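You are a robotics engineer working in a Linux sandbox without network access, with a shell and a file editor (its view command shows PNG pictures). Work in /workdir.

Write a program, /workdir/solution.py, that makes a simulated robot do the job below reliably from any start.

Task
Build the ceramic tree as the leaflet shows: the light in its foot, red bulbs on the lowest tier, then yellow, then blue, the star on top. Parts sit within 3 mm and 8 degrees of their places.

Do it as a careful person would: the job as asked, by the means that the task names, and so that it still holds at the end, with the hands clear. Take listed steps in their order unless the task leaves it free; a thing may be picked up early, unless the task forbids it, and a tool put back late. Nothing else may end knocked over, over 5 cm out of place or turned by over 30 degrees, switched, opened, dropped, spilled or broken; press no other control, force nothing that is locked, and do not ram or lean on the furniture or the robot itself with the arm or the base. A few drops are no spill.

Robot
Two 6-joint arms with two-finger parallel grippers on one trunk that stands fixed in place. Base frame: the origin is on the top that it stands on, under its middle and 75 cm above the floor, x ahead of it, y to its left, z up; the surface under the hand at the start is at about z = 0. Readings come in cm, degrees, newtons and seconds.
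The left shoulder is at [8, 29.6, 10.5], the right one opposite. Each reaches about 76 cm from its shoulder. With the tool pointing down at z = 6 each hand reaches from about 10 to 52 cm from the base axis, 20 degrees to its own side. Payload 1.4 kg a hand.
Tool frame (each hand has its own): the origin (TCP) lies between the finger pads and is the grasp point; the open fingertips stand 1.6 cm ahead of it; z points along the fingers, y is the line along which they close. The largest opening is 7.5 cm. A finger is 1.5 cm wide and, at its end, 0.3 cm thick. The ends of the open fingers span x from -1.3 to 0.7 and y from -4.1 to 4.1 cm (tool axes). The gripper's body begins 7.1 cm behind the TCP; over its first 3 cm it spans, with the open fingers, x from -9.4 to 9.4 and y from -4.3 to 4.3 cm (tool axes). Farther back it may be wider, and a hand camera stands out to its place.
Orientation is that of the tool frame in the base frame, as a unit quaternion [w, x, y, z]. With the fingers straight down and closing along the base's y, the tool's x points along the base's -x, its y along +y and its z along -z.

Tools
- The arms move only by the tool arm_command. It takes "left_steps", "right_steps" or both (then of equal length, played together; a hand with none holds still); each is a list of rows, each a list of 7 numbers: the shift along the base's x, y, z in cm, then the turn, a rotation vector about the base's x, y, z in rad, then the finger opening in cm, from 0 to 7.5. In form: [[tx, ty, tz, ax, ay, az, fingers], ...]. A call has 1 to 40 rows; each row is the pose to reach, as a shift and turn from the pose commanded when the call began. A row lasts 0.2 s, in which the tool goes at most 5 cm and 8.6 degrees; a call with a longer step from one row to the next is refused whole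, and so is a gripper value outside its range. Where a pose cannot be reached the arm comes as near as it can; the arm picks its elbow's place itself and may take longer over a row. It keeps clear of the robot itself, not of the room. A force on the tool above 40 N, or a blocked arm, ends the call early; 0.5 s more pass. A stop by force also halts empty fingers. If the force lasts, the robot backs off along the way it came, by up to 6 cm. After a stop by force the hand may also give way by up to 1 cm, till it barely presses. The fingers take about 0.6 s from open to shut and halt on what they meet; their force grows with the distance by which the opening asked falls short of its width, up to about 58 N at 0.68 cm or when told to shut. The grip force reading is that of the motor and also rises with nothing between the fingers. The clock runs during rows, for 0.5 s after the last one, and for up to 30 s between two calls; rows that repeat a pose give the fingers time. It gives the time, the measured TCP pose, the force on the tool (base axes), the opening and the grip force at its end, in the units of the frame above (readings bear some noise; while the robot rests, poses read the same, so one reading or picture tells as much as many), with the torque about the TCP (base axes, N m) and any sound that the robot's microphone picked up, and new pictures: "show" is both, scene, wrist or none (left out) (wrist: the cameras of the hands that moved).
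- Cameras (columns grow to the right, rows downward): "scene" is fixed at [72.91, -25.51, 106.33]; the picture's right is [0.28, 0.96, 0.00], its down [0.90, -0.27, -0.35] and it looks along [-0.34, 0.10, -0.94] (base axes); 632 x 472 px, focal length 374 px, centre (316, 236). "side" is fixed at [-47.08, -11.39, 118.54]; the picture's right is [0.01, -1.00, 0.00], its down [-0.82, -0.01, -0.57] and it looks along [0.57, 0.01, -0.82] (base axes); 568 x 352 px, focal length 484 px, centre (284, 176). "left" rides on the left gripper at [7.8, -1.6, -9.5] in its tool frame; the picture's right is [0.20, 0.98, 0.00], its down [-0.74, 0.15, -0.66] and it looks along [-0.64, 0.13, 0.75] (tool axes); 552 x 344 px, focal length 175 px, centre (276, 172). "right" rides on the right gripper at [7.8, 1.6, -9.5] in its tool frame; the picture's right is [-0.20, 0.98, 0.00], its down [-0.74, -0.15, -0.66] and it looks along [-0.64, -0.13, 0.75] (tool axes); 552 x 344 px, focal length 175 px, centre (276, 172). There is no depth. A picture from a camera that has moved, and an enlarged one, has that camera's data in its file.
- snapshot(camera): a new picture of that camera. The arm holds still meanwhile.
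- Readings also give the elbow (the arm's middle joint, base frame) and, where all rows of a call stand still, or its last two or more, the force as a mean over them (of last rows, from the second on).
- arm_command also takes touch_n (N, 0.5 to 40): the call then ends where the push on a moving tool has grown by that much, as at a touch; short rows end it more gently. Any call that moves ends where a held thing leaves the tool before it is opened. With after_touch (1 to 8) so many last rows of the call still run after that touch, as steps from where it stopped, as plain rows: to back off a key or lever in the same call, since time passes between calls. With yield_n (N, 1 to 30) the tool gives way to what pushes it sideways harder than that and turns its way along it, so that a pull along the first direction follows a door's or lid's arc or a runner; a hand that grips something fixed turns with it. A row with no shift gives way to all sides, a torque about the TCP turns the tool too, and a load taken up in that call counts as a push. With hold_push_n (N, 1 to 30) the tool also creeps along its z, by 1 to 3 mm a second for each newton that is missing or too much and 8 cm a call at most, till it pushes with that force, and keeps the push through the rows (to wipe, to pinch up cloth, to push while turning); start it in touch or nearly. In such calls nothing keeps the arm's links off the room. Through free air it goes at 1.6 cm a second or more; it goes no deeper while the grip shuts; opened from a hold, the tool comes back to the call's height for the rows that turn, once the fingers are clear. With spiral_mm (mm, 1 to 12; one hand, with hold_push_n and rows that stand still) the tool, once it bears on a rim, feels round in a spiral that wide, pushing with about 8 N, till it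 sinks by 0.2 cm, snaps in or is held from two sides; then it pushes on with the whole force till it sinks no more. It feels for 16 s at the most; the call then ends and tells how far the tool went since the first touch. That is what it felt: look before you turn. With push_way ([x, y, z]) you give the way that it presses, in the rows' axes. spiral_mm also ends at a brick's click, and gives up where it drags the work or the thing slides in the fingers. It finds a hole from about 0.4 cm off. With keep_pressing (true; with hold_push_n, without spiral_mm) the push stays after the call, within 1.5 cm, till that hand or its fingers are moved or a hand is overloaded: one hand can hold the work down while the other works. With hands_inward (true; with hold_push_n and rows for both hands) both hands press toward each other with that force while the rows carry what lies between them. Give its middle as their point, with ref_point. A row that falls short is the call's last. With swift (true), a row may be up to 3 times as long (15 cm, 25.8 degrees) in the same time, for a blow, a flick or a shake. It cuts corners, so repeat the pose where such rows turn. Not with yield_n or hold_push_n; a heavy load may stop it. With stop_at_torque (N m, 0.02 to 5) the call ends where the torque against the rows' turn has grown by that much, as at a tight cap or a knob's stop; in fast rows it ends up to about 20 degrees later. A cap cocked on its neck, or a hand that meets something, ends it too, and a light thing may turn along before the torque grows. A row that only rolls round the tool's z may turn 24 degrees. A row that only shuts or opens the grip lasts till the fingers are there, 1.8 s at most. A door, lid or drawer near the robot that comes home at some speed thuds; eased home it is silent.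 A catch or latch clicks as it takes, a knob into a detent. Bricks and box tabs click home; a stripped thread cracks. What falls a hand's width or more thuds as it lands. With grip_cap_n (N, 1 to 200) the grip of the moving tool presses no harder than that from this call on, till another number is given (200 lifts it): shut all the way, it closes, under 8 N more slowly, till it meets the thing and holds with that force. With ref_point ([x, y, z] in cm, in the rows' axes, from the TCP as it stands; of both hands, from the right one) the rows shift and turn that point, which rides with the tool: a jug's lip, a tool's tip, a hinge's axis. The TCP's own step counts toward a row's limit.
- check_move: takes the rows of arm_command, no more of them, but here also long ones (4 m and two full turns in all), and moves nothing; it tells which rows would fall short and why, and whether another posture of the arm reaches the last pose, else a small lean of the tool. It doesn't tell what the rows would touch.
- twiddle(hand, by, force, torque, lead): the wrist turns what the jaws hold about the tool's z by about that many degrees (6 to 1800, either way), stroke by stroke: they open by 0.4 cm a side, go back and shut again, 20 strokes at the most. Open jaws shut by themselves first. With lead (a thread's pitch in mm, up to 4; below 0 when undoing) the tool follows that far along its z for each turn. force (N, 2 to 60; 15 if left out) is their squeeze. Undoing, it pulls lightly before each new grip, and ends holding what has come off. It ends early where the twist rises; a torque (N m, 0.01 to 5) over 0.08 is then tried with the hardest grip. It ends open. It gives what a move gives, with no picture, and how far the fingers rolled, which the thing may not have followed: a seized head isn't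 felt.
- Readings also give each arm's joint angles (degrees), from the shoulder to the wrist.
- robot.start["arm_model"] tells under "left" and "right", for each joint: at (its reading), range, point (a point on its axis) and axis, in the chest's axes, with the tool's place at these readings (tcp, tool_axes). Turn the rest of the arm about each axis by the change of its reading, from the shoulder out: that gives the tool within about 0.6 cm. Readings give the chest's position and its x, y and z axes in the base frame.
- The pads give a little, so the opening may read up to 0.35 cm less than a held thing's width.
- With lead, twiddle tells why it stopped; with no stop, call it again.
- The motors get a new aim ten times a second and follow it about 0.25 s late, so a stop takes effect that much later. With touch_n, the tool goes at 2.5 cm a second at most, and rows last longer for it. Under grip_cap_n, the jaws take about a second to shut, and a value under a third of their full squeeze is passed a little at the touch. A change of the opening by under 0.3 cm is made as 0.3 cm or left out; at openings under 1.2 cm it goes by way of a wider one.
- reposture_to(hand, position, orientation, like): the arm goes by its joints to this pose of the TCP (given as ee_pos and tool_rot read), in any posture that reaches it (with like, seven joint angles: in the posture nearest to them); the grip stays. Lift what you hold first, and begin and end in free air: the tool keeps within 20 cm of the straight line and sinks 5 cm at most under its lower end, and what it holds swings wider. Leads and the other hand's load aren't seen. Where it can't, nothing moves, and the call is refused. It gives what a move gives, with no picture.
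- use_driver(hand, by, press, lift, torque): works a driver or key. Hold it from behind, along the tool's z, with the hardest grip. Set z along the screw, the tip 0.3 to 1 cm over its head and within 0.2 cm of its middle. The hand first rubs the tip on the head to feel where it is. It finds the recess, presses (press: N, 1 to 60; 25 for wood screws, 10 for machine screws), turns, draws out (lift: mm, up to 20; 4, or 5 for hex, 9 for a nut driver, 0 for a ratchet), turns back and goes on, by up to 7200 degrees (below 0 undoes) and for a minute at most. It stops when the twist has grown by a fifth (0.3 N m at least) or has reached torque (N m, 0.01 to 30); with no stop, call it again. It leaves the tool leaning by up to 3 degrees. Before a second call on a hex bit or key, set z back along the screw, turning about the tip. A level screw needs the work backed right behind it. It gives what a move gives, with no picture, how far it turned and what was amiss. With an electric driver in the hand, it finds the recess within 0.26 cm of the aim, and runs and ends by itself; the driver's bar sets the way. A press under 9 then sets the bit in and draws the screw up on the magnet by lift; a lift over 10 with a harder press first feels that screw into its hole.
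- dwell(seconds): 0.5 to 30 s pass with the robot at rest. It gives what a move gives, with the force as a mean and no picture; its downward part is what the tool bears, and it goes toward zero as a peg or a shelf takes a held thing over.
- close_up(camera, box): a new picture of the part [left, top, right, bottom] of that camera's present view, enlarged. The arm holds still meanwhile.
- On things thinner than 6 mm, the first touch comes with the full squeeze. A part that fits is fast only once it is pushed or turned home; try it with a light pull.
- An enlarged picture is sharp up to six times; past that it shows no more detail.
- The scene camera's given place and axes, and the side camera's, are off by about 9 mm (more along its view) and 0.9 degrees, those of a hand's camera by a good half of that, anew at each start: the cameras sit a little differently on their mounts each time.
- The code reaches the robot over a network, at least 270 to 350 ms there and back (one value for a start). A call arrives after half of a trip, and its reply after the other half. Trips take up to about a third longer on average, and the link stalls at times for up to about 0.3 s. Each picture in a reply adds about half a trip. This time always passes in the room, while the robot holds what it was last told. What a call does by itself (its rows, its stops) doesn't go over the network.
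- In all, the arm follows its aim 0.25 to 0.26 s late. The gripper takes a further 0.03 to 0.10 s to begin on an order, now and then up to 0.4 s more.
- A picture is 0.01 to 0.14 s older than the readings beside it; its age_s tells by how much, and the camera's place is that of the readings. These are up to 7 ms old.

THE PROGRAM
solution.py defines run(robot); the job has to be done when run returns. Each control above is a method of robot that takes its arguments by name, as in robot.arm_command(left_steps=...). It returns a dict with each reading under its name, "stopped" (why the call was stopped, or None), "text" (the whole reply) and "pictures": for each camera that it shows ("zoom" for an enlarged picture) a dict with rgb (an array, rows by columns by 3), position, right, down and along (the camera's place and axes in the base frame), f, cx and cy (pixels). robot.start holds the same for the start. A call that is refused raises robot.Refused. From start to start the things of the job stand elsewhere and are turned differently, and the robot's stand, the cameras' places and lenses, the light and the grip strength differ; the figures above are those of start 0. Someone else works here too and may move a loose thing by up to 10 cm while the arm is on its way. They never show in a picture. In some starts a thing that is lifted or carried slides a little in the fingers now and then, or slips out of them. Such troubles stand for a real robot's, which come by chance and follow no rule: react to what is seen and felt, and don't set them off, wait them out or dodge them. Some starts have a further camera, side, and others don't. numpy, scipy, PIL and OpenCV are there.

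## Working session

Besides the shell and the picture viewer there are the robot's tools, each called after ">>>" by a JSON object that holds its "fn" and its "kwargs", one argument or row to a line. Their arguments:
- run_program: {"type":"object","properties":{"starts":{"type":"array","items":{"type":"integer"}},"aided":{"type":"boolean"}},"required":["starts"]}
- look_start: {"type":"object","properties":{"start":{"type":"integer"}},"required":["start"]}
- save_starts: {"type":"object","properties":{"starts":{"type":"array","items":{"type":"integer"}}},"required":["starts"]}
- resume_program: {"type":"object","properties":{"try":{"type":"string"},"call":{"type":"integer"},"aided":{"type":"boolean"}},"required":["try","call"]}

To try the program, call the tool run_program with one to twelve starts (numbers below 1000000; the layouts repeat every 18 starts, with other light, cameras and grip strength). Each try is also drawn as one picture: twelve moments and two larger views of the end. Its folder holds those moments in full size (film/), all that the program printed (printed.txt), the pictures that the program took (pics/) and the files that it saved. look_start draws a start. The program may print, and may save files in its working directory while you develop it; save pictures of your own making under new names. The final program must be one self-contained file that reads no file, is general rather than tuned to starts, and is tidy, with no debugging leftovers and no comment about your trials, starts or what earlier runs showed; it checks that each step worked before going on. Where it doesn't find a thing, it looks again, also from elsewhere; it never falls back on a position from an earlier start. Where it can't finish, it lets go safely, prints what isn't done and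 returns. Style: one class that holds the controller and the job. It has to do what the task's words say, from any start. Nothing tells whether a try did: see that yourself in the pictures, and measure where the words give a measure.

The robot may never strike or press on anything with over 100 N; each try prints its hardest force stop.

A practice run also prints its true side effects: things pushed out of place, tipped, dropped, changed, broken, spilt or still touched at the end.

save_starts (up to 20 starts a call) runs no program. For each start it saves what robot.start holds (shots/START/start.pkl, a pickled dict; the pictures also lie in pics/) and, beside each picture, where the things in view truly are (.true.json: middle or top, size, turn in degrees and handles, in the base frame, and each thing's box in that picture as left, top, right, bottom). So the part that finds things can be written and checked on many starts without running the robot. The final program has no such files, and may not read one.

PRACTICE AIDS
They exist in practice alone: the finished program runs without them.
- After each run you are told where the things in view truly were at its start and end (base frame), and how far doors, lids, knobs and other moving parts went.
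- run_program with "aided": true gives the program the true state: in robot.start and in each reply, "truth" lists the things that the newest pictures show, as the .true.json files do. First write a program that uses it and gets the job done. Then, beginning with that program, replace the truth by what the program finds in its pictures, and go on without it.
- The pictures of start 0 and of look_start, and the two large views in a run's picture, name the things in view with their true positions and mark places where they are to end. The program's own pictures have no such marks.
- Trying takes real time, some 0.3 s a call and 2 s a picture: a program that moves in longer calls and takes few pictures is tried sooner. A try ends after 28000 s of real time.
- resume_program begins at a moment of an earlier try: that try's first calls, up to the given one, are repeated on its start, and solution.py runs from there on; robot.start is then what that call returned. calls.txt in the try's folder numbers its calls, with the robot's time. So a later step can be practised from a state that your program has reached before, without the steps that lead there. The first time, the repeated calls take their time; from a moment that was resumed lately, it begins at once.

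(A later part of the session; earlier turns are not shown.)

```bash
cd /workdir; sed -n 322,363p dev/p1_geom.py; sed -n 1,180p dev/p2_things.py
```

```text
        for paint in set(edge.paint):
            if (paint, step) not in planes:
                plane = picture['rgb'].astype(np.float32) @ np.float32(PAINTS[paint])
                planes[paint, step] = cv2.GaussianBlur(plane, (0, 0), 0.6 * step)
            some = np.flatnonzero(edge.paint == paint)
            some = some[::1 + len(some) // 60]
            places = edge.pixels[some, None] + np.swapaxes(flow[some] @ grid.T, 1, 2)
            inner, outer = (sample(planes[paint, step], places + side * step * edge.normals[some, None])
                            for side in (-1.4, 1.4))
            total += np.tanh(np.where(edge.unsigned[some, None], abs(inner - outer), inner - outer) / 50).sum(0)
            count += len(some)
        score = total / count - 0.01 * (grid ** 2).sum(1)
        centre, limits = grid[score.argmax()], np.minimum(limits, 1.2 * step)
        if step == finest:
            return pose @ motion(root @ centre), score.max()


def fit_outline(picture, pose, expected, spread, solids, scene):
    """Refines a pose on the picture's edges, held by a prior (expected pose, covariance).

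    Gives the pose, the picture's information matrix on it, the share of the outline that
    met an edge and the number of outline points; None where too little of it is in view.
    """
    image = cv2.GaussianBlur(picture['rgb'].astype(np.float32), (0, 0), 0.6)
    for width in (0.3, 0.18, 0.1, 0.06):
        edge = outline(picture, pose, solids, scene)
        if len(edge.points) < 10:
            return None
        noise = np.hypot(0.35, edge.blur * edge.scale)
        reach = 1.0 + np.hypot(width, 2 * edge.blur) * edge.scale
        offsets, height = find_edges(image, edge, reach)
        rates, start = edge_rates(picture, pose, edge), twist_of(inverse(expected) @ pose)
        step = np.zeros(6)
        for tolerance in (reach / 2, reach / 4 + noise, 1.5 * noise, 1.5 * noise):
            weight = np.clip(height / 20, 0, 1) / noise ** 2 / (1 + ((offsets - rates @ step) / tolerance) ** 2) ** 2
            information = 0.25 * (rates.T * weight) @ rates
            pull = 0.25 * (rates.T * weight) @ (offsets + rates @ start)
            step = spread @ np.linalg.solve(np.eye(6) + information @ spread, pull) - start
        pose = pose @ motion(step)
    met = (abs(offsets - rates @ step) < 2.5 * noise) & (height > 10)
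    return SimpleNamespace(pose=pose, information=information, count=len(met),
                           share=np.average(met, weights=np.where(edge.unsigned, 0.4, 1.0)))


def square_turn(picture, pose, scene):
    """By how much the foot's square spigot is turned from a pose; None where the picture doesn't tell.

    Its faint straight edges add up when the picture, laid flat on its top, is summed along them.
    """
    cell, inner, outer, height = 0.05, 1.75, 3.3, 5.4
    scale = picture['f'] / length(pose[:3, 3])
    if scale < 12:
        return None
    x, y = np.meshgrid(*2 * [np.arange(-outer, outer, cell)])
    points = apply(pose, np.c_[x.ravel(), y.ravel(), np.full(x.size, height)])
    pixels = project(picture, points)
    shown = in_frame(picture, pixels, 3) & (cast(np.zeros(3), points, scene)[0] > length(points))
    ring = (np.hypot(x, y) > inner) & (np.hypot(x, y) < outer)
    used = cv2.erode(np.uint8(ring & shown.reshape(x.shape)), np.ones((5, 5))) > 0
    if used.sum() < 0.3 * ring.sum():
        return None
    shade = cv2.GaussianBlur(np.log(np.float32(picture['rgb']).sum(2) + 30), (0, 0), max(0.6, 0.7 * cell * scale))
    slopes = np.stack(np.gradient(sample(shade, pixels.reshape(*x.shape, 2)))[::-1], -1)[used]
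    slopes, places = slopes / (length(slopes)[:, None] + 0.03), np.c_[x[used], y[used]]
    score = np.reshape([(np.bincount(np.int32((places @ way + outer) / cell), slopes @ way) ** 2).sum()
                        for way in turn(2, np.arange(180) * DEG)[:, :2, 0]], (2, 90)).sum(0)
    return wrap(score.argmax() * DEG, np.pi / 2) if score.max() > 3.5 * np.median(score) else None


def colour_masks(rgb):
    """Where each of the parts' colours shows."""
    red, green, blue = cv2.split(cv2.GaussianBlur(rgb.astype(np.float32), (0, 0), 0.7))
    return {'green': (green > 1.06 * red + 2) & (green > blue),
            'white': (blue > 0.78 * red) & (blue > 100) & (red > 0.95 * green),
            'yellow': (blue < 0.45 * green) & (green > 0.62 * red) & (red > 80),
            'red': (red > 1.75 * green) & (red > 75),
            'blue': (blue > 1.25 * red + 4) & (blue > 1.1 * green + 4)}


def white_balance(rgb):
    """Gains that give the table's wood its usual colour."""
    pixels = rgb.reshape(-1, 3)[::7].astype(float)
    wood = pixels[(pixels[:, 0] > 1.12 * pixels[:, 1]) & (pixels[:, 0] > 1.5 * pixels[:, 2]) & (pixels[:, 0] > 80)]
    return (190, 158, 111) / np.median(wood, 0) if len(wood) > 500 else np.ones(3)


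def blobs(mask):
    """The convex outlines of a mask's patches, largest first."""
    closed = cv2.morphologyEx(mask.astype(np.uint8), cv2.MORPH_CLOSE, np.ones((3, 3)))
    _, labels, stats, _ = cv2.connectedComponentsWithStats(closed)
    for label in 1 + np.argsort(-stats[1:, 4])[:40]:
        left, top, width, height, area = stats[label]
        if area >= 14:
            inside = np.argwhere(labels[top:top + height, left:left + width] == label)[:, ::-1] + (left, top)
            yield hull_of((hull_of(inside)[:, None] + [(0, 0.5), (1, 0.5), (0.5, 0), (0.5, 1)]).reshape(-1, 2))


def hull_of(pixels):
    return cv2.convexHull(np.float32(pixels))[:, 0]


def middle_of(hull):
    moments = cv2.moments(hull)
    return np.float32([moments['m10'], moments['m01']]) / max(moments['m00'], 1e-9)


def likeness(first, second):
    """The overlap of two convex outlines laid middle on middle, from 0 to 1."""
    common = cv2.intersectConvexConvex(first - middle_of(first), second - middle_of(second))[0]
    return common / (cv2.contourArea(first) + cv2.contourArea(second) - common)


# ---------------------------------------------------------------- the things

SPIGOT, SOCKET_TOP, PEG, BOARD_TOP = 1.6, 1.76, 1.07, 1.7
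WALL, TABLE_DEPTH = 21.0, 80.0
GAPE = 1.6
QUARTER = np.pi / 2
TURNS = np.arange(24) * np.pi / 12
LYING = shift(z=0.6) @ turn(1, QUARTER) @ shift(z=-1.8)


def model(solids, colour=None, **traits):
    """A kind of thing.  Traits of a part: the height of the fingertips on it (grip), its width
    and the force there, how deep it goes into its seat, the turn after which it looks the same
    (period), and how many such turns have to be tried till it fits (keys).  Its bulk is the size
    of the marks by which it is known in a picture."""
    corners = np.vstack([piece.corners for piece in solids])
    tinted = [piece.corners for piece in solids if piece.paint in (colour, 'crease' if colour == 'green' else 'grey')]
    traits = {'period': 0, 'keys': 1, 'parting': GAPE, 'pegged': False, 'seats': {}, 'rests': shift()[None], **traits}
    radius = length(corners[:, :2]).max()
    return SimpleNamespace(solids=solids, corners=corners, colour=colour, tinted=np.vstack(tinted) if colour else None,
                           height=corners[:, 2].max(), radius=radius, bulk=radius if colour else 0.3, **traits)


def spigot(half, foot, paint='crease'):
    top = foot + SPIGOT
    return [lathe([(half, foot), (half, top - 0.25), (half - 0.25, top)], paint, 0.05, sides=4),
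            disc(half + 0.03, top - 0.28, paint, 0.05, sides=4)]


def tier(profile, half, ring, phase, bulb_kind, next_kind):
    top = profile[-1][1]
    places = ring * np.c_[np.cos(phase + TURNS[::6]), np.sin(phase + TURNS[::6])]
    solids = [lathe([(profile[0][0] - 0.35, 0)] + profile, 'green', 0.1)] + spigot(half, top)
    for at in places:
        solids += [lathe([(0.772, 0.26), (0.772, SOCKET_TOP - 0.04), (0.73, SOCKET_TOP - 0.01)], 'white', at=at),
                   disc(0.286, SOCKET_TOP, 'dark', at=at)]
    return model(solids, 'green', grip=top + 0.45, width=2 * half, force=40, depth=SPIGOT, period=QUARTER,
                 rests=turn(2, TURNS[:6]), shoulder=profile[-1],
                 seats={bulb_kind: shift(*places.T, SOCKET_TOP - PEG), next_kind: shift(z=[top])})


def tip():
    """The tree's tip.  Its sixteen boughs don't tell which way the square socket beneath them is turned."""
    bough = [(middle + r * np.cos(a), r * np.sin(a), z) for a in TURNS[::2]
             for middle, r, z in ((2.5, 0.45, 0), (2.52, 0.51, 0.5), (1.82, 0.4, 1.8))]
    solids = [solid(apply(turn(2, k * QUARTER / 4), bough), 'green', 0.03) for k in range(16)]
    solids += [lathe([(2.5, 0), (1.9, 1.8)]), lathe([(2.18, 1.9), (1.16, 3.47)], 'green', 0.05),
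               lathe([(0.875, 3.47), (0.875, 5.02), (0.8, 5.1)], 'crease'), disc(0.31, 5.11, 'dark')]
    return model(solids, 'green', grip=4.05, width=1.78, force=30, depth=SPIGOT, period=QUARTER / 4, keys=4,
                 seats={'star': shift(z=[4.1])})


def peg(colour):
    return lathe([(0.157, 0), (0.239, 0.17), (0.239, PEG)], colour)


def bulb(colour):
    return model([peg(colour), lathe([(0.59, PEG), (0.6, 2.25), (0.475, 2.85), (0.097, 3.7)], colour, 0.03)], colour,
                 grip=PEG + 0.55, width=1.2, force=20, depth=PEG, parting=0.6, pegged=True,
                 rests=np.concatenate([shift()[None], turn(2, TURNS) @ LYING]))


def star():
    solids = [peg('yellow'), lathe([(0.51, 1.0), (0.51, 2.5)], 'yellow')]
    for angle in np.arange(5) * 72 * DEG:
        kite = [(r * np.sin(angle + side), 3.04 + r * np.cos(angle + side))
                for r, side in ((0, 0), (1.95, 0), (0.91, -36 * DEG), (0.91, 36 * DEG))]
        solids.append(solid([(x, y, z) for x, z in kite for y in (-0.385, 0.385)], 'yellow', 0.03))
    return model(solids, 'yellow', grip=2.65, width=0.8, force=20, depth=1.0, period=np.pi, pegged=True,
                 rests=shift(z=BOARD_TOP - 1.0) @ turn(2, TURNS[:12]))


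def board():
    """The peg board; the star's hole is its origin."""
    holes = np.array([(0, 0)] + list(itertools.product(4.6 + 3.7 * np.arange(4), (-3.7, 0, 3.7))))
    return model([box((-2.6, 18.3), (-5.7, 5.7), (0, BOARD_TOP))]
                 + [disc(0.29, BOARD_TOP + 0.01, 'dark', 0.03, at=at) for at in holes], holes=holes)


def leaflet():
    """The leaning sheet with its green drawings, and the wall behind it."""
    sheet = turn(1, 32 * DEG)
    drawings = np.array([(-5.2, 22.5, 2.1), (-15.1, 21.2, 2.0), (15.1, 13.0, 2.3), (5.0, 12.4, 2.0), (-5.1, 11.8, 2.2),
                         (-15.1, 11.2, 2.0), (15.1, 2.8, 1.9), (-5.1, 4.2, 2.2), (-15.2, 4.5, 3.3)])
    face = apply(sheet, list(itertools.product([0], (-21, 21), (0, 29.7))))
    solids = [solid(np.vstack([face, [(17, -21, 0), (17, 21, 0)]])), box((WALL, 60), (-200, 200), (0, 200))]
    solids += [solid(apply(sheet @ shift(-0.05, y, z) @ turn(1, QUARTER), disc(r, 0, None).corners), 'green', 0.3)
               for y, z, r in drawings]
    paper = list(itertools.product([0], (-19.7, -10.3, 0, 10.3, 19.7), (2.5, 12, 21))) + [(0, 5, 6.5), (0, 5, 24.5)]
    return model(solids, green=apply(sheet, np.c_[np.zeros(9), drawings[:, :2]]), white=apply(sheet, paper),
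                 neither=np.vstack([apply(sheet, [(0, 15, 22)]), [(-2, y, 0) for y in range(-18, 19, 9)]]))


MODELS = {
    'foot': model([lathe([(6.62, 0), (6.62, 1.18)]), lathe([(6.62, 1.18), (4.3, 2.15)], 'white'),
                   lathe([(4.3, 2.15), (3.9, 4.0)], 'dark'), disc(3.9, 4.01, 'crease', 0.05),
                   disc(1.58, 5.61, 'crease', 0.05)] + spigot(2.28, 4.0, None), 'white',
                  grip=4.45, width=4.56, force=50, depth=0, period=QUARTER, rests=turn(2, TURNS[:6:2]),
                  seats={'light': shift(z=[4.4]), 'large tier': shift(z=[4.0])}),
    'light': model([lathe([(1.5, 0), (1.5, 2.08)], 'grey'), disc(1.5, 2.09, 'crease'),
                    lathe([(0.8, 2.08), (0.65, 2.27), (0.1, 2.6)], 'yellow', 0.05)], 'white',
                   grip=1.55, width=3.0, force=25, depth=1.2),
    'large tier': tier([(6.87, 0.36), (5.92, 2.0), (4.42, 4.4)], 1.79, 7.19, QUARTER / 2, 'red bulb', 'medium tier'),
    'medium tier': tier([(5.49, 0.28), (4.76, 1.8), (3.41, 4.0)], 1.39, 5.79, 0, 'yellow bulb', 'small tier'),
    'small tier': tier([(4.19, 0.25), (3.52, 1.8), (2.51, 3.6)], 1.03, 4.49, QUARTER / 2, 'blue bulb', 'tip'),
    'tip': tip(),
    'red bulb': bulb('red'), 'yellow bulb': bulb('yellow'), 'blue bulb': bulb('blue'),
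    'star': star(), 'board': board(), 'leaflet': leaflet()}

# The leaflet's steps: which kind of part goes onto which.
```

```bash
cd /workdir; cat dev/p4_vision.py
```

```text
    # ------------------------------------------------------------ seeing

    def scene(self, frame=None, without=()):
        """All that may hide something, as (pose, solids) in a body's frame."""
        back = inverse(self.world(frame))
        scene = [(self.world(body), body.solids) for body in self.things + self.arms if body not in without]
        scene += [pair for arm in self.arms for pair in zip(arm.frames, LIMBS)] + [(np.eye(4), STAND)]
        return [(back @ pose, solids) for pose, solids in scene]

    def shoot(self, camera, centre=None, zoom=1.0):
        """A new picture, enlarged about a pixel of the camera's whole view."""
        size = np.array(camera.picture['rgb'].shape[1::-1])
        if zoom > 1.1:
            half = size / zoom / 2
            centre = np.clip(centre, half, size - half)
            corners = [int(value) for value in np.r_[centre - half, centre + half].round()]
            picture = self.robot.close_up(camera=camera.name, box=corners)['pictures']['zoom']
        else:
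            picture = self.robot.snapshot(camera=camera.name)['pictures'][camera.name]
        if camera.parent:
            self.read_picture(camera.parent, picture)
        return SimpleNamespace(camera=camera, picture=picture, planes={})

    def in_sight(self, view, points, border=0.0, without=()):
        """Which points of the world show in a picture, at least border cm from its edge."""
        local = apply(inverse(self.world(view.camera)), points)
        room = border * view.picture['f'] / np.maximum(local[:, 2:], 1.0)
        free = cast(np.zeros(3), local, self.scene(view.camera, without))[0] > length(local)
        return free & (local[:, 2] > 1) & in_frame(view.picture, project(view.picture, local), room)

    def stray(self, view, thing):
        """How far a thing may lie to the side of the line of sight on which it is expected, in cm."""
        pose, _, spread = self.relation(view.camera, thing)
        ray = pose[:3, 3] @ pose[:3, :3] / length(pose[:3, 3])
        return np.sqrt(max(np.trace(spread[3:, 3:]) - ray @ spread[3:, 3:] @ ray, 0))

    def sights(self, view, body):
        """What a fit of a body needs: its expected pose with rates and covariance, its solids and the scene."""
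        expected, rates, spread = self.relation(view.camera, body)
        distance = length(expected[:3, 3])
        ray = expected[:3, 3] @ expected[:3, :3] / distance
        size = view.picture['f'] / distance * (3.0 if body in self.arms else max(body.model.radius, 2.0))
        warp, blur = (np.hypot(0.003, 0.5 / size), 0.012) if view.camera.parent else (0.05, 0.1)
        spread = spread + spread_of(1.5 * warp / DEG, 0.25, blur, blur)
        spread[3:, 3:] += (warp * distance) ** 2 * np.outer(ray, ray)
        sharp = view.picture['f'] / distance > 15
        solids = [piece for piece in body.solids if sharp or piece.paint != 'crease']
        return SimpleNamespace(expected=expected, rates=rates, spread=spread, solids=solids,
                               scene=self.scene(view.camera, [body]))

    def settle(self, view, body, sights, pose, enough=0.62):
        """Fits a body from a pose near the true one and lets the filter learn from it.

        True where the picture bears it out, False where it speaks against it, None where it can't tell.
        """
        fit = fit_outline(view.picture, pose, sights.expected, sights.spread, sights.solids, sights.scene)
        if fit is None:
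            return None
        change = twist_of(inverse(sights.expected) @ fit.pose)
        if fit.share < 0.3 or change @ np.linalg.solve(sights.spread, change) > 40:
            return False
        if fit.share < enough:
            return None
        self.absorb(sights.rates, sights.spread, change, fit.information)
        return True

    def locate(self, view, body, enough=0.62):
        """Looks for a known body within its uncertainty; the answer is that of settle."""
        sights = self.sights(view, body)
        spread, turns = sights.spread, [0.0]
        foot = body in self.things and body.kind == 'foot'
        if spread[2, 2] > (9 * DEG) ** 2 and not foot:
            turns = np.arange(-45, 45, 11.25) * DEG
            turns = turns[(turns ** 2 < 7 * spread[2, 2]) & (abs(turns) <= body.model.period / 2 + DEG)]
            spread = spread - np.outer(spread[2], spread[2]) * (1 - (4 * DEG) ** 2 / spread[2, 2]) / spread[2, 2]
        tries = [(*sweep_outline(view.picture, sights.expected @ turn(2, angle), spread, sights.solids,
                                 sights.scene, view.planes), angle) for angle in turns]
        pose, _, angle = max(tries, key=lambda found: found[1] - 0.01 * abs(found[2]))
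        if angle:
            self.nudge(self.root(body), angle * np.eye(6)[2])
            sights = self.sights(view, body)
        found = self.settle(view, body, sights, pose, enough)
        if angle and not found:
            self.nudge(self.root(body), -angle * np.eye(6)[2])
        if found and foot:
            self.read_square(view, body, sights.scene)
        return found

    def read_square(self, view, foot, scene):
        """Learns how the foot is turned, which only its spigot shows."""
        angle = square_turn(view.picture, self.relation(view.camera, foot)[0], scene)
        if angle is not None:
            if abs(angle) > 4 * DEG:
                self.loosen(foot, spread_of(0, 30, 0, 0))
            self.measure(view.camera, foot, angle * np.eye(6)[2], spread_of(90, 1, ANYWHERE, ANYWHERE))

    def follow_up(self, view, thing):
        """Locates a thing that matters now, allowing that it may have been shifted or have slid.

        A tier's wavy outline meets fewer edges; that is let pass where the tier is as expected.
        """
        root = self.root(thing)
        if root.parent:
            looser = [slack(root.model, 8 * size, 0.3 * size) for size in (1, 2.5)]
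        else:
            looser = [self.resting_spread(root, 0.6, 2 if self.guests(root) else 12)]
        lenient = [(0, 0.45)] if thing.model.colour == 'green' else []
        for extra, enough in [(0, 0.62), *((extra, 0.62) for extra in looser), *lenient]:
            before = self.spread.copy()
            self.loosen(root, extra)
            if self.locate(view, thing, enough):
                return True
            self.spread = before
        return False

    def study(self, view, targets=()):
        """Updates all that a picture shows, big things first; tells whether the targets were found."""
        found, back = [], inverse(self.world(view.camera))
        for thing in sorted(self.things, key=lambda thing: (thing not in targets, -thing.model.bulk)):
            if thing in targets:
                found.append(self.follow_up(view, thing))
                thing.sightings += bool(found[-1])
            elif thing in self.things and thing.kind != 'leaflet':
                self.review(view, thing, apply(back @ self.world(thing), [Z * thing.model.height / 2])[0])
        self.discover(view)
        return all(found)

    def review(self, view, thing, middle):
        """Updates a bystander, or drops it where it plainly isn't any more."""
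        size = thing.model.radius * view.picture['f'] / max(middle[2], 1.0)
        if middle[2] < 3 or size < 4 or not in_frame(view.picture, project(view.picture, middle), -size):
            return
        doubt = self.stray(view, thing)
        if doubt > 0.5 + thing.model.bulk:
            return
        found = self.locate(view, thing)
        thing.sightings += bool(found)
        if found is False and thing.parent is None and not self.guests(thing):
            axis = apply(self.world(thing), np.outer((0.2, 0.6, 1.0), Z) * thing.model.height)
            if self.in_sight(view, axis, thing.model.radius + doubt, [thing]).all():
                self.forget(thing)

    @staticmethod
    def resting_spread(thing, across, yaw=12):
        """The doubt about a thing that rests somewhere, free to have moved across the table."""
        upright, leaning = thing.pose[2, 2] > 0.9, thing.pose[2, 3] > 0.3
        yaw = 0.1 if upright and not thing.model.period else yaw
        tilt = 5 if leaning else 0.15 if thing.model.radius > 1 else 1
        carry = adjoint(inverse(thing.pose) @ shift(*thing.pose[:3, 3]))
        return carry @ spread_of(tilt, yaw, across, 0.12 if leaning else 0.02) @ carry.T

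    def on_table(self, points, margin=0.0):
        """Which points lie before the wall and within an arm's length."""
        near = np.min([length(points[:, :2] - arm.base[:2, 3]) for arm in self.arms], 0) < 85
        sheet = self.one('leaflet')
        if sheet is None:
            return near
        depth = apply(inverse(sheet.pose), points)[:, 0]
        return near & (depth < WALL - margin) & (depth > WALL - TABLE_DEPTH + margin)

    def discover(self, view):
        """Takes the coloured patches that nothing known accounts for as new things."""
        for colour, mask in colour_masks(view.picture['rgb'] * view.camera.gains).items():
            hulls = [hull for hull in blobs(mask) if in_frame(view.picture, hull, 2).all()]
            for hull in hulls:
                eye = self.world(view.camera)
                pixels = (hull[::1 + len(hull) // 8] * 2 + middle_of(hull)) / 3
                rays = unproject(view.picture, pixels) @ eye[:3, :3].T
                if (rays[:, 2] > -0.15 * length(rays)).any():
                    continue
                ground = eye[:3, 3] - rays * eye[2, 3] / rays[:, 2:]
                if not self.on_table(ground).any():
                    continue
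                depth, paint = cast(eye[:3, 3], rays, self.scene(without=[self.one('board')]))
                if np.mean(depth < length(ground - eye[:3, 3])) < 0.3:
                    self.recognise(view, colour, hull)
        if self.one('board') is None and self.one('star'):
            self.find_board(view, self.one('star'))

    def guesses(self, view, colour, hull):
        """The kinds and poses whose outline is most like a patch, as (likeness, kind, pose)."""
        eye, board = self.world(view.camera), self.one('board')
        ray = eye[:3, :3] @ unproject(view.picture, middle_of(hull))
        guesses = []
        for kind, part in MODELS.items():
            for rest in part.rests if part.colour == colour else ():
                middle = apply(rest, part.tinted).mean(0)
                pose = shift(*(eye[:3, 3] + ray * (middle[2] - eye[2, 3]) / ray[2] - middle)) @ rest
                if board and kind != 'star' and gaps(pose[None, :3, 3], np.zeros(1), board.pose, board.solids[:1], 1) <= 0.01:
                    rise = BOARD_TOP - (PEG if part.depth == PEG and rest[2, 2] > 0.9 else 0)
                    pose = shift(*(ray * rise / ray[2])) @ pose
                shadow = hull_of(project(view.picture, apply(inverse(eye) @ pose, part.tinted)))
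                offset = unproject(view.picture, middle_of(shadow)) @ eye[:3, :3].T
                height = pose[2, 3] - rest[2, 3] + middle[2] - eye[2, 3]
                pose = shift(*(ray / ray[2] - offset / offset[2]) * height) @ pose
                guesses.append((likeness(hull, shadow), kind, pose))
        guesses.sort(key=lambda guess: -guess[0])
        return [guess for guess in guesses[:6] if guess[0] > max(0.5, guesses[0][0] - 0.15)]

    def recognise(self, view, colour, hull):
        back, scene, best = inverse(self.world(view.camera)), self.scene(view.camera), None
        for overlap, kind, pose in self.guesses(view, colour, hull):
            probe = SimpleNamespace(pose=pose, model=MODELS[kind])
            solids = [piece for piece in probe.model.solids if piece.paint != 'crease']
            found, score = sweep_outline(view.picture, back @ pose, self.resting_spread(probe, 0.2), solids, scene,
                                         view.planes)
            score += overlap + 0.05 * pose[2, 2]
            if best is None or score > best[0]:
                best = score, kind, probe, found
        if best is None or len(self.things) > SLOTS - 14:
            return
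        _, kind, probe, found = best
        for other in self.things:
            apart = length(self.world(other)[:3, 3] - probe.pose[:3, 3])
            if other.kind == kind and apart < 1.0 + 3 * self.stray(view, other):
                return
        thing = self.add_thing(kind, probe.pose, self.resting_spread(probe, ANYWHERE))
        sights = self.sights(view, thing)
        sights.solids = [piece for piece in sights.solids if piece.paint != 'crease']
        if not self.settle(view, thing, sights, found):
            return self.forget(thing)
        self.places.append(thing.pose[:2, 3])
        if kind == 'foot':
            self.loosen(thing, spread_of(0, 30, 0, 0))

    def find_leaflet(self, view):
        """Tries each green patch as each of the leaflet's drawings, with the sheet turned every way."""
        eye, sheet = self.world(view.camera), MODELS['leaflet']
        masks = colour_masks(view.picture['rgb'] * view.camera.gains)
        rays = [eye[:3, :3] @ unproject(view.picture, middle_of(hull)) for hull in blobs(masks['green'])]
        poses = [shift(*(eye[:3, 3] + ray * (mark[2] - eye[2, 3]) / ray[2])) @ turn(2, np.arange(-120, 120, 3) * DEG)
                 @ shift(*-mark) for ray in rays if ray[2] < -0.1 for mark in sheet.green]
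        poses = np.concatenate(poses + [shift(2 * TABLE_DEPTH)[None]])
        poses = poses[inverse(poses)[:, 0, 3] < -10]

        def share(mask, marks):
            pixels = project(view.picture, apply(inverse(eye) @ poses, marks))
            return (np.sqrt(sample(cv2.blur(np.float32(mask), (3, 3)), pixels)) * in_frame(view.picture, pixels)).mean(1)

        pale = cv2.erode(np.uint8(masks['white'] | masks['green']), np.ones((3, 3)))
        score = (share(masks['green'], sheet.green) * share(masks['white'], sheet.white)
                 * (1 - share(pale, sheet.neither)) ** 0.5)
        best = poses[score.argmax()]
        rivals = (length(poses[:, :3, 3] - best[:3, 3]) > 6) | (abs(wrap(yaw_of(poses) - yaw_of(best))) > 15 * DEG)
        if score.max() > max(0.33, 1.4 * score[rivals].max(initial=0)):
            found, _ = sweep_outline(view.picture, inverse(eye) @ best, spread_of(1.5, 3, 1.5, 0.7), sheet.solids,
                                     self.scene(view.camera), view.planes)
            thing = self.add_thing('leaflet', best, spread_of(1.5, 12, ANYWHERE, 0.7))
            self.settle(view, thing, self.sights(view, thing), found)

    def find_board(self, view, star):
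        """Seeks the pattern of holes that lies around the star."""
        board, best = MODELS['board'], (0.3, None)
        if star.parent or star.pose[2, 2] < 0.9:
            return
        back, scene = inverse(self.world(view.camera)), self.scene(view.camera)
        for angle in np.arange(-1, 2) * 10 * DEG:
            for side in (-QUARTER, QUARTER):
                pose = shift(*star.pose[:2, 3]) @ turn(2, yaw_of(star.pose) + side + angle)
                found, score = sweep_outline(view.picture, back @ pose, spread_of(0.1, 3, 0.2, 0.05), board.solids,
                                             scene, view.planes)
                if score > best[0]:
                    best = score, found, pose
        if best[1] is not None:
            thing = self.add_thing('board', best[2], spread_of(0.1, 12, ANYWHERE, 0.05))
            if not self.settle(view, thing, self.sights(view, thing), best[1]):
                return self.forget(thing)
            for other in [other for other in self.things if other.kind.endswith('bulb') and other.parent is None]:
                if gaps(other.pose[None, :3, 3], np.zeros(1), thing.pose, board.solids[:1], 2) < 1:
                    self.forget(other)

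    def survey(self):
        """Pictures of the fixed cameras that cover the table, tile by tile."""
        for camera in [camera for camera in self.cameras if camera.parent is None]:
            local = apply(inverse(camera.pose), GROUND[self.on_table(GROUND)])
            pixels = project(camera.picture, local)
            left = in_frame(camera.picture, pixels, 2) & (local[:, 2] > 0)
            zoom = np.clip(9 * np.median(local[:, 2]) / camera.picture['f'], 1.2, 4)
            half = np.array(camera.picture['rgb'].shape[1::-1]) / zoom / 2
            covers = (abs(pixels[:, None] - pixels) < 0.8 * half).all(-1)
            while left.sum() > 8:
                best = covers[:, left].sum(1).argmax()
                left &= ~covers[best]
                yield self.shoot(camera, pixels[best], zoom)

    def look(self, arm, targets, points=None, margin=1.0):
        """Studies a picture of the hand's camera, enlarged to hold some points (or the whole view)."""
        camera, centre, zoom = arm.camera, None, 1.0
        if points is not None:
            local = apply(inverse(self.world(camera)), points)
            pixels = project(camera.picture, local)
            room = margin * camera.picture['f'] / np.maximum(local[:, 2:], 3)
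            low, high = (pixels - room).min(0), (pixels + room).max(0)
            centre, zoom = (low + high) / 2, min(4.0, *(camera.picture['rgb'].shape[1::-1] / (high - low)))
        return self.study(self.shoot(camera, centre, zoom), targets)
```

```bash
cd /workdir; cat dev/p5_motion.py dev/p6_job.py
```

```text
    # ------------------------------------------------------------ moving

    def send(self, arm, rows, **options):
        """Plays rows of commanded joint angles."""
        rows = np.vstack([spaced(arm.mount, np.array([arm.command, rows[0]]), 3.6, 6.5 * DEG)[1:-1], rows])
        for chunk in np.array_split(rows, 1 + (len(rows) - 1) // 24):
            start, poses = tool_pose(arm.mount, arm.command), tool_pose(arm.mount, chunk)
            turns = Rotation.from_matrix(poses[:, :3, :3] @ start[:3, :3].T).as_rotvec()
            steps = np.c_[poses[:, :3, 3] - start[:3, 3], turns, np.full(len(chunk), arm.opening)]
            reply = self.robot.arm_command(**{arm.name + '_steps': steps.tolist()}, **options)
            self.read(arm, reply)
            short = 'out of reach' in reply['text'] and length(arm.told[:3, 3] - poses[-1, :3, 3]) > 0.7
            arm.command = chunk[-1]
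            if short or reply['stopped']:
                arm.command, arm.sag = arm.reading, np.zeros(6)
            if short:
                arm.barred.append(rows[-1])
                raise RuntimeError(f'the {arm.name} arm falls short')
            if reply['stopped']:
                raise RuntimeError(f"the {arm.name} arm was stopped: {reply['stopped']}")
            if self.has_lost(arm):
                raise RuntimeError(f'the {arm.held.kind} has slipped out')

    @staticmethod
    def has_lost(arm):
        return arm.held is not None and arm.width < 0.5 * arm.held.model.width

    def follow(self, arm, path, free=True, **options):
        """Drives an arm through rows of true joint angles, leading each joint by what its friction holds back.

        What a move through free air falls short by is allowed for in the moves that follow.
        """
        aims = path + arm.reading - arm.joints
        busy = np.ptp(aims, axis=0) > 0.05 * DEG
        ways = np.sign(np.diff(aims, axis=0))
        self.send(arm, np.where(busy, aims + JOINT_LAG * np.vstack([ways[0], ways]), arm.command), **options)
        miss = (arm.reading - aims[-1]) * busy * free
        allowance = miss * (0.9 - 0.4 / (1 + (miss / (0.2 * DEG)) ** 2))
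        before, after = tool_pose(arm.mount, np.array([arm.command, arm.command + allowance]))
        arm.command = arm.command + allowance
        arm.sag = arm.sag + np.r_[twist_of(inverse(before) @ after)[:3], after[:3, 3] - before[:3, 3]]

    def line(self, arm, goal, step):
        """Rows of true joint angles that take the tool straight to a pose."""
        twist = twist_of(inverse(arm.pose) @ goal)
        path = solve_joints(arm.base, np.array([arm.pose @ motion(twist * share) for share in np.arange(7) / 6]))
        if joint_margin(path[-1] - arm.errors[:6]) < -0.5 * DEG:
            raise RuntimeError(f"a pose is out of the {arm.name} arm's reach")
        return spaced(arm.base, path, step, 6.5 * DEG)

    def slide(self, arm, goal, step=1.2, free=True):
        self.follow(arm, self.line(arm, goal, step), free)

    def alight(self, arm, goal):
        """Comes down on a pose with every joint on the move, so that friction acts alike each time."""
        end, above = solve_joints(arm.base, np.array([goal, shift(z=0.8) @ goal]))
        back = np.where(above - end > 1e-6, 1, -1) * np.clip(abs(above - end), 1.3 * JOINT_LAG, 4 * DEG)
        lead_in = self.line(arm, tool_pose(arm.base, end + 0.95 * back), 1.2)
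        self.follow(arm, np.vstack([lead_in, end + np.outer((1, 0.66, 0.33, 0), back)]))

    def highest(self, arm, pose, height):
        """A pose raised by up to that height, as far as the arm can follow."""
        poses = shift(z=np.linspace(0, height, 13)) @ pose
        reached = joint_margin(solve_joints(arm.base, poses) - arm.errors[:6]) > DEG
        return poses[np.cumprod(reached[1:]).sum()]

    def lift(self, arm, height):
        self.slide(arm, self.highest(arm, arm.pose, height))

    def grip(self, arm, force):
        arm.opening, arm.sag = 0.0, np.zeros(6)
        self.send(arm, arm.command[None], grip_cap_n=force)

    def release(self, arm, opening):
        """Opens the fingers and takes the strain off the joints, so that the hand stays where it is."""
        if arm.held:
            told = shift(*-arm.sag[3:]) @ tool_pose(arm.mount, arm.command) @ motion(-arm.sag * (1, 1, 1, 0, 0, 0))
            arm.command = solve_joints(arm.mount, told)
        arm.opening, arm.held = min(opening, 7.5), None
        self.send(arm, arm.reading[None])

    def clearances(self, arm, joints, opening, load=None):
        """For each row of joint angles the gap to the table, to the robot and to each thing, up to 4 cm."""
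        frames = links(arm.base, joints)
        balls = hand_balls(opening, arm.camera.pose[:3, 3])
        if load:
            filling = part_balls(load.model)
            balls = np.vstack([balls, np.c_[apply(load.pose, filling[:, :3]), filling[:, 3]]])
        hand, limbs = apply(frames[:, 6], balls[:, :3]), limb_balls(frames)
        centres, radii = np.concatenate([hand, limbs], 1), np.r_[balls[:, 3], np.full(limbs.shape[1], 5.5)]
        other = self.arms[arm is self.arms[0]]
        parked = links(other.base, other.rest)
        obstacles = [(self.world(thing), thing.solids) for thing in self.things if thing is not arm.held]
        obstacles += [(np.eye(4), KEEP_OUT), (parked[0], PLINTH), *zip(parked, LIMBS), (parked[6], other.solids)]
        return np.array([(centres[..., 2] - radii).min(1)]
                        + [gaps(hand, balls[:, 3] + 2.2 - 1.4 * k, frames[:, k], LIMBS[k], 4) for k in (0, 1)]
                        + [gaps(centres, radii, pose, solids, 4) for pose, solids in obstacles])

    def strain(self, arm, poses, opening, focus=None, rise=0.0, room=0.0):
        """What tool poses cost: much near joint limits and things or with the focus hidden, endless if impossible."""
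        joints = solve_joints(arm.base, np.stack([poses, shift(z=rise) @ poses]))
        readings = joints - arm.errors[:6]
        leeway = np.minimum(readings - JOINT_RANGE[0], JOINT_RANGE[1] - readings).min(0)
        lenses = apply(poses, [arm.camera.pose[:3, 3]])[..., 0, :]
        possible = (leeway.min(-1) > 1.5 * DEG) & (lenses[..., 2] > 1)
        for barred in arm.barred:
            possible &= (abs(readings - barred).max(-1) > 12 * DEG).all(0)
        cost = np.full(possible.shape, np.inf)
        if possible.any():
            gap = np.minimum(self.clearances(arm, joints[0][possible], opening) - room, 3)
            cost[possible] = ((8 * DEG / leeway[possible]).sum(1) + 1.5 * (1 - poses[possible][:, 2, 2] ** 2)
                              + np.where(gap > 0.03, 0.6 / (abs(gap) + 0.1) - 0.6 / 3.1, np.inf).sum(0))
            if focus is not None:
                scene = [(self.world(thing), thing.solids) for thing in self.things if thing is not arm.held]
                for point in focus + 0.7 * turn(2, TURNS[::8])[:, :3, 0]:
                    rays = lenses[possible] - point
                    cost[possible] += 3 * (cast(point, rays, scene + [(np.eye(4), STAND)])[0] < length(rays))
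        return cost

    def travel(self, arm, goal, opening=None):
        """Takes the tool to a pose by the shortest free route, with the other arm parked."""
        self.park(self.arms[arm is self.arms[0]])
        self.route(arm, solve_joints(arm.base, goal), opening)

    def route(self, arm, goal, opening=None):
        """Drives an arm to some joint angles by the shortest free path; where none is roomy, a tighter one will do."""
        opening = arm.opening if opening is None else opening
        width = arm.width if arm.held else max(opening, arm.width)
        ends = np.array([arm.joints, goal])
        at_ends = self.clearances(arm, ends, width, arm.held)
        ample = np.r_[7.0, 1.0, 1.0, np.full(len(at_ends) - 3, min(3.5, 2.0 + self.doubt(None, arm)))][:, None]
        for share, detours in ((1.0, 0), (0.6, 4), (0.3, 8)):
            for path in self.paths(ends, detours):
                joints = spaced(arm.base, path, 1.5, 7 * DEG)
                gained = 0.25 * share * np.arange(len(joints))
                needed = np.minimum(share * ample, np.minimum(at_ends[:, :1] + gained, at_ends[:, 1:] + gained[::-1]))
                if (self.clearances(arm, joints, width, arm.held) > needed - 0.4).all():
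                    arm.opening = opening
                    if arm.held:
                        self.loosen(arm.held, slack(arm.held.model, 0.7, 0.02))
                    return self.follow(arm, spaced(arm.base, path, 2.6 if arm.held else 3.6, 6.5 * DEG))
        raise RuntimeError(f'the {arm.name} arm has no free route')

    def paths(self, ends, detours):
        """Paths between two postures by way of raised ones and of so many chance ones, the shortest first."""
        lifts = np.array([(0, 0, 0, 0, 0, 0), (0, -7, 0, 0, 0, 0), (0, -15, -3, 0, 0, 0), (0, -30, -5, 0, 0, 0)])
        lifts = np.vstack([lifts, lifts[2] + self.dice.normal(size=(detours, 6)) * (12, 8, 12, 12, 12, 20)]) * DEG
        folded = np.array([0, -20, 95, 60, 0, 0]) * DEG
        vias = [np.clip([*(end + lifts), folded + end * (1, 0, 0, 0, 0, 1)], *JOINT_RANGE) for end in ends]
        paths = [np.array([ends[0], first, second, ends[1]]) for first in vias[0] for second in vias[1]]
        return sorted(paths, key=lambda path: length(np.diff(path, axis=0) * (3, 3, 2, 1, 1, 1)).sum())

    def park(self, arm):
        """Raises a hand out of the other's way."""
        if abs(arm.joints - arm.rest).max() > 10 * DEG:
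            self.route(arm, arm.rest)

    def choose_rest(self, arm):
        swings = np.arange(-40, 41, 10) * DEG
        postures = np.outer(swings, np.eye(6)[0]) + np.array([0, -25, 75, 65, 0, 0]) * DEG
        room = np.minimum(self.clearances(arm, postures, 7.5)[3:].min(0), 3.9)
        arm.rest = postures[(room + 0.5 * swings * np.sign(arm.base[1, 3])).argmax()]

    def viewpoints(self, arm, target, distances):
        """Tool poses from which the hand's camera has a point in the free half of its view, with their costs."""
        camera = arm.camera
        ray = camera.pose[:3, :3] @ unproject(camera.picture, (camera.picture['cx'], 0.55 * camera.picture['cy']))
        ahead = camera.pose[:3, 3] + np.outer(distances, ray / length(ray))
        attitudes = attitude(TURNS[:, None], np.arange(0, 51, 12.5) * DEG).reshape(-1, 1, 4, 4)
        poses = (shift(*target) @ attitudes @ shift(*-ahead.T)).reshape(-1, 4, 4)
        cost = self.strain(arm, poses, 7.5, target, room=2.5) + 0.08 * np.tile(distances, len(attitudes))
        return poses, np.where(poses[:, 2, 3] > 10, cost, np.inf)

    # ------------------------------------------------------------ exploring

    def explore(self):
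        """Finds the leaflet and the parts, and learns the errors of both arms."""
        for camera in self.cameras:
            if camera.parent is None and self.one('leaflet') is None:
                self.find_leaflet(SimpleNamespace(camera=camera, picture=camera.picture, planes={}))
        for arm, swing in itertools.product(self.arms[::-1], (0, 35, -35)):
            if self.one('leaflet') is None:
                self.route(arm, np.array([swing, -20, 90, 65, 0, 0]) * DEG)
                self.find_leaflet(self.shoot(arm.camera))
        for arm in self.arms:
            self.choose_rest(arm)
            self.park(arm)
        for view in self.survey():
            self.study(view)
        for arm in self.arms:
            self.attempt(self.calibrate, arm)
        self.search(*KIT)

    def calibrate(self, arm):
        """Looks at the big things near an arm from several sides, and at its own fingers."""
        marks = [thing for thing in self.things if thing.model.colour in ('green', 'white')]
        marks.sort(key=lambda thing: abs(length(thing.pose[:3, 3] - arm.base[:3, 3]) - 35) - 4 * thing.model.radius)
        headings = []
        for mark, opening in zip(marks[:2] * 3, (7.5, 4.5, 2.0)):
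            if self.visit(self.top_of(mark), (24, 32, 42), headings, [arm], opening):
                self.locate(self.shoot(arm.camera, np.array(arm.camera.picture['rgb'].shape[1::-1]) / 2, 3.0), arm)
                self.look(arm, [])

    def top_of(self, thing):
        """A point just above a thing."""
        corners = self.outline_points(thing)
        return np.r_[(corners.min(0) + corners.max(0))[:2] / 2, corners[:, 2].max() + 0.2]

    def outline_points(self, thing):
        return apply(self.world(thing), thing.model.corners)

    def visit(self, point, distances, headings=None, arms=None, opening=None):
        """Brings the camera with the best view to a point, from a heading not yet in the list; gives its arm."""
        headings, options = [] if headings is None else headings, []
        for arm in arms or [arm for arm in self.arms if arm.held is None]:
            poses, cost = self.viewpoints(arm, point, distances)
            cost += sum(2 + 2 * np.cos(yaw_of(poses) - heading) for heading in headings)
            options.append((cost.min(), arm, poses[cost.argmin()]))
        cost, arm, pose = min(options, key=lambda option: option[0])
        if not np.isfinite(cost):
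            return None
        headings.append(yaw_of(pose))
        self.travel(arm, pose, opening)
        return arm

    def inspect(self, thing):
        """Looks closely at a thing, from another side too if need be; tells whether it is there."""
        headings = []
        for _ in range(2):
            arm = self.visit(self.top_of(thing), (20, 26, 34), headings)
            if arm and self.look(arm, [thing], self.outline_points(thing), 3):
                return True
        return False

    def loose(self, kind):
        return [thing for thing in self.things if thing.kind == kind and thing.seat is None]

    def views(self):
        """Ever more laborious pictures: from where the hands are, from the fixed cameras, then from all around."""
        for arm in self.arms:
            if abs(arm.joints - arm.rest).max() > 10 * DEG:
                yield self.shoot(arm.camera)
                self.park(arm)
        spots = GROUND[self.on_table(GROUND, 2)]
        worth = np.exp(-length(spots[:, None, :2] - np.array(self.places)).min(1) / 8)
        worth *= 1 + 4 * np.exp(-length(spots[:, :2] - self.last_loss) / 12)
        seen = np.zeros(len(spots), bool)
        for view in self.survey():
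            seen |= self.in_sight(view, spots, 3)
            yield view
        worth[seen] *= 0.25
        for _ in range(16):
            target = spots[(worth * ((length(spots[:, None] - spots) < 14) @ worth)).argmax()]
            worth[length(spots - target) < 7] *= 0.1
            arm = self.visit(target, (26, 34, 44))
            if arm:
                view = self.shoot(arm.camera)
                worth[self.in_sight(view, spots, 3) & (length(spots - arm.pose[:3, 3]) < 28)] *= 0.1
                yield view

    def search(self, *kinds):
        """Looks the table over until loose parts of these kinds show, as many of each as are named."""
        views = self.views()
        while missing := [kind for kind in kinds if len(self.loose(kind)) < kinds.count(kind)]:
            view = next(views, None)
            if view is None:
                raise LookupError(f'no {missing[0]} is to be seen')
            self.study(view)
```

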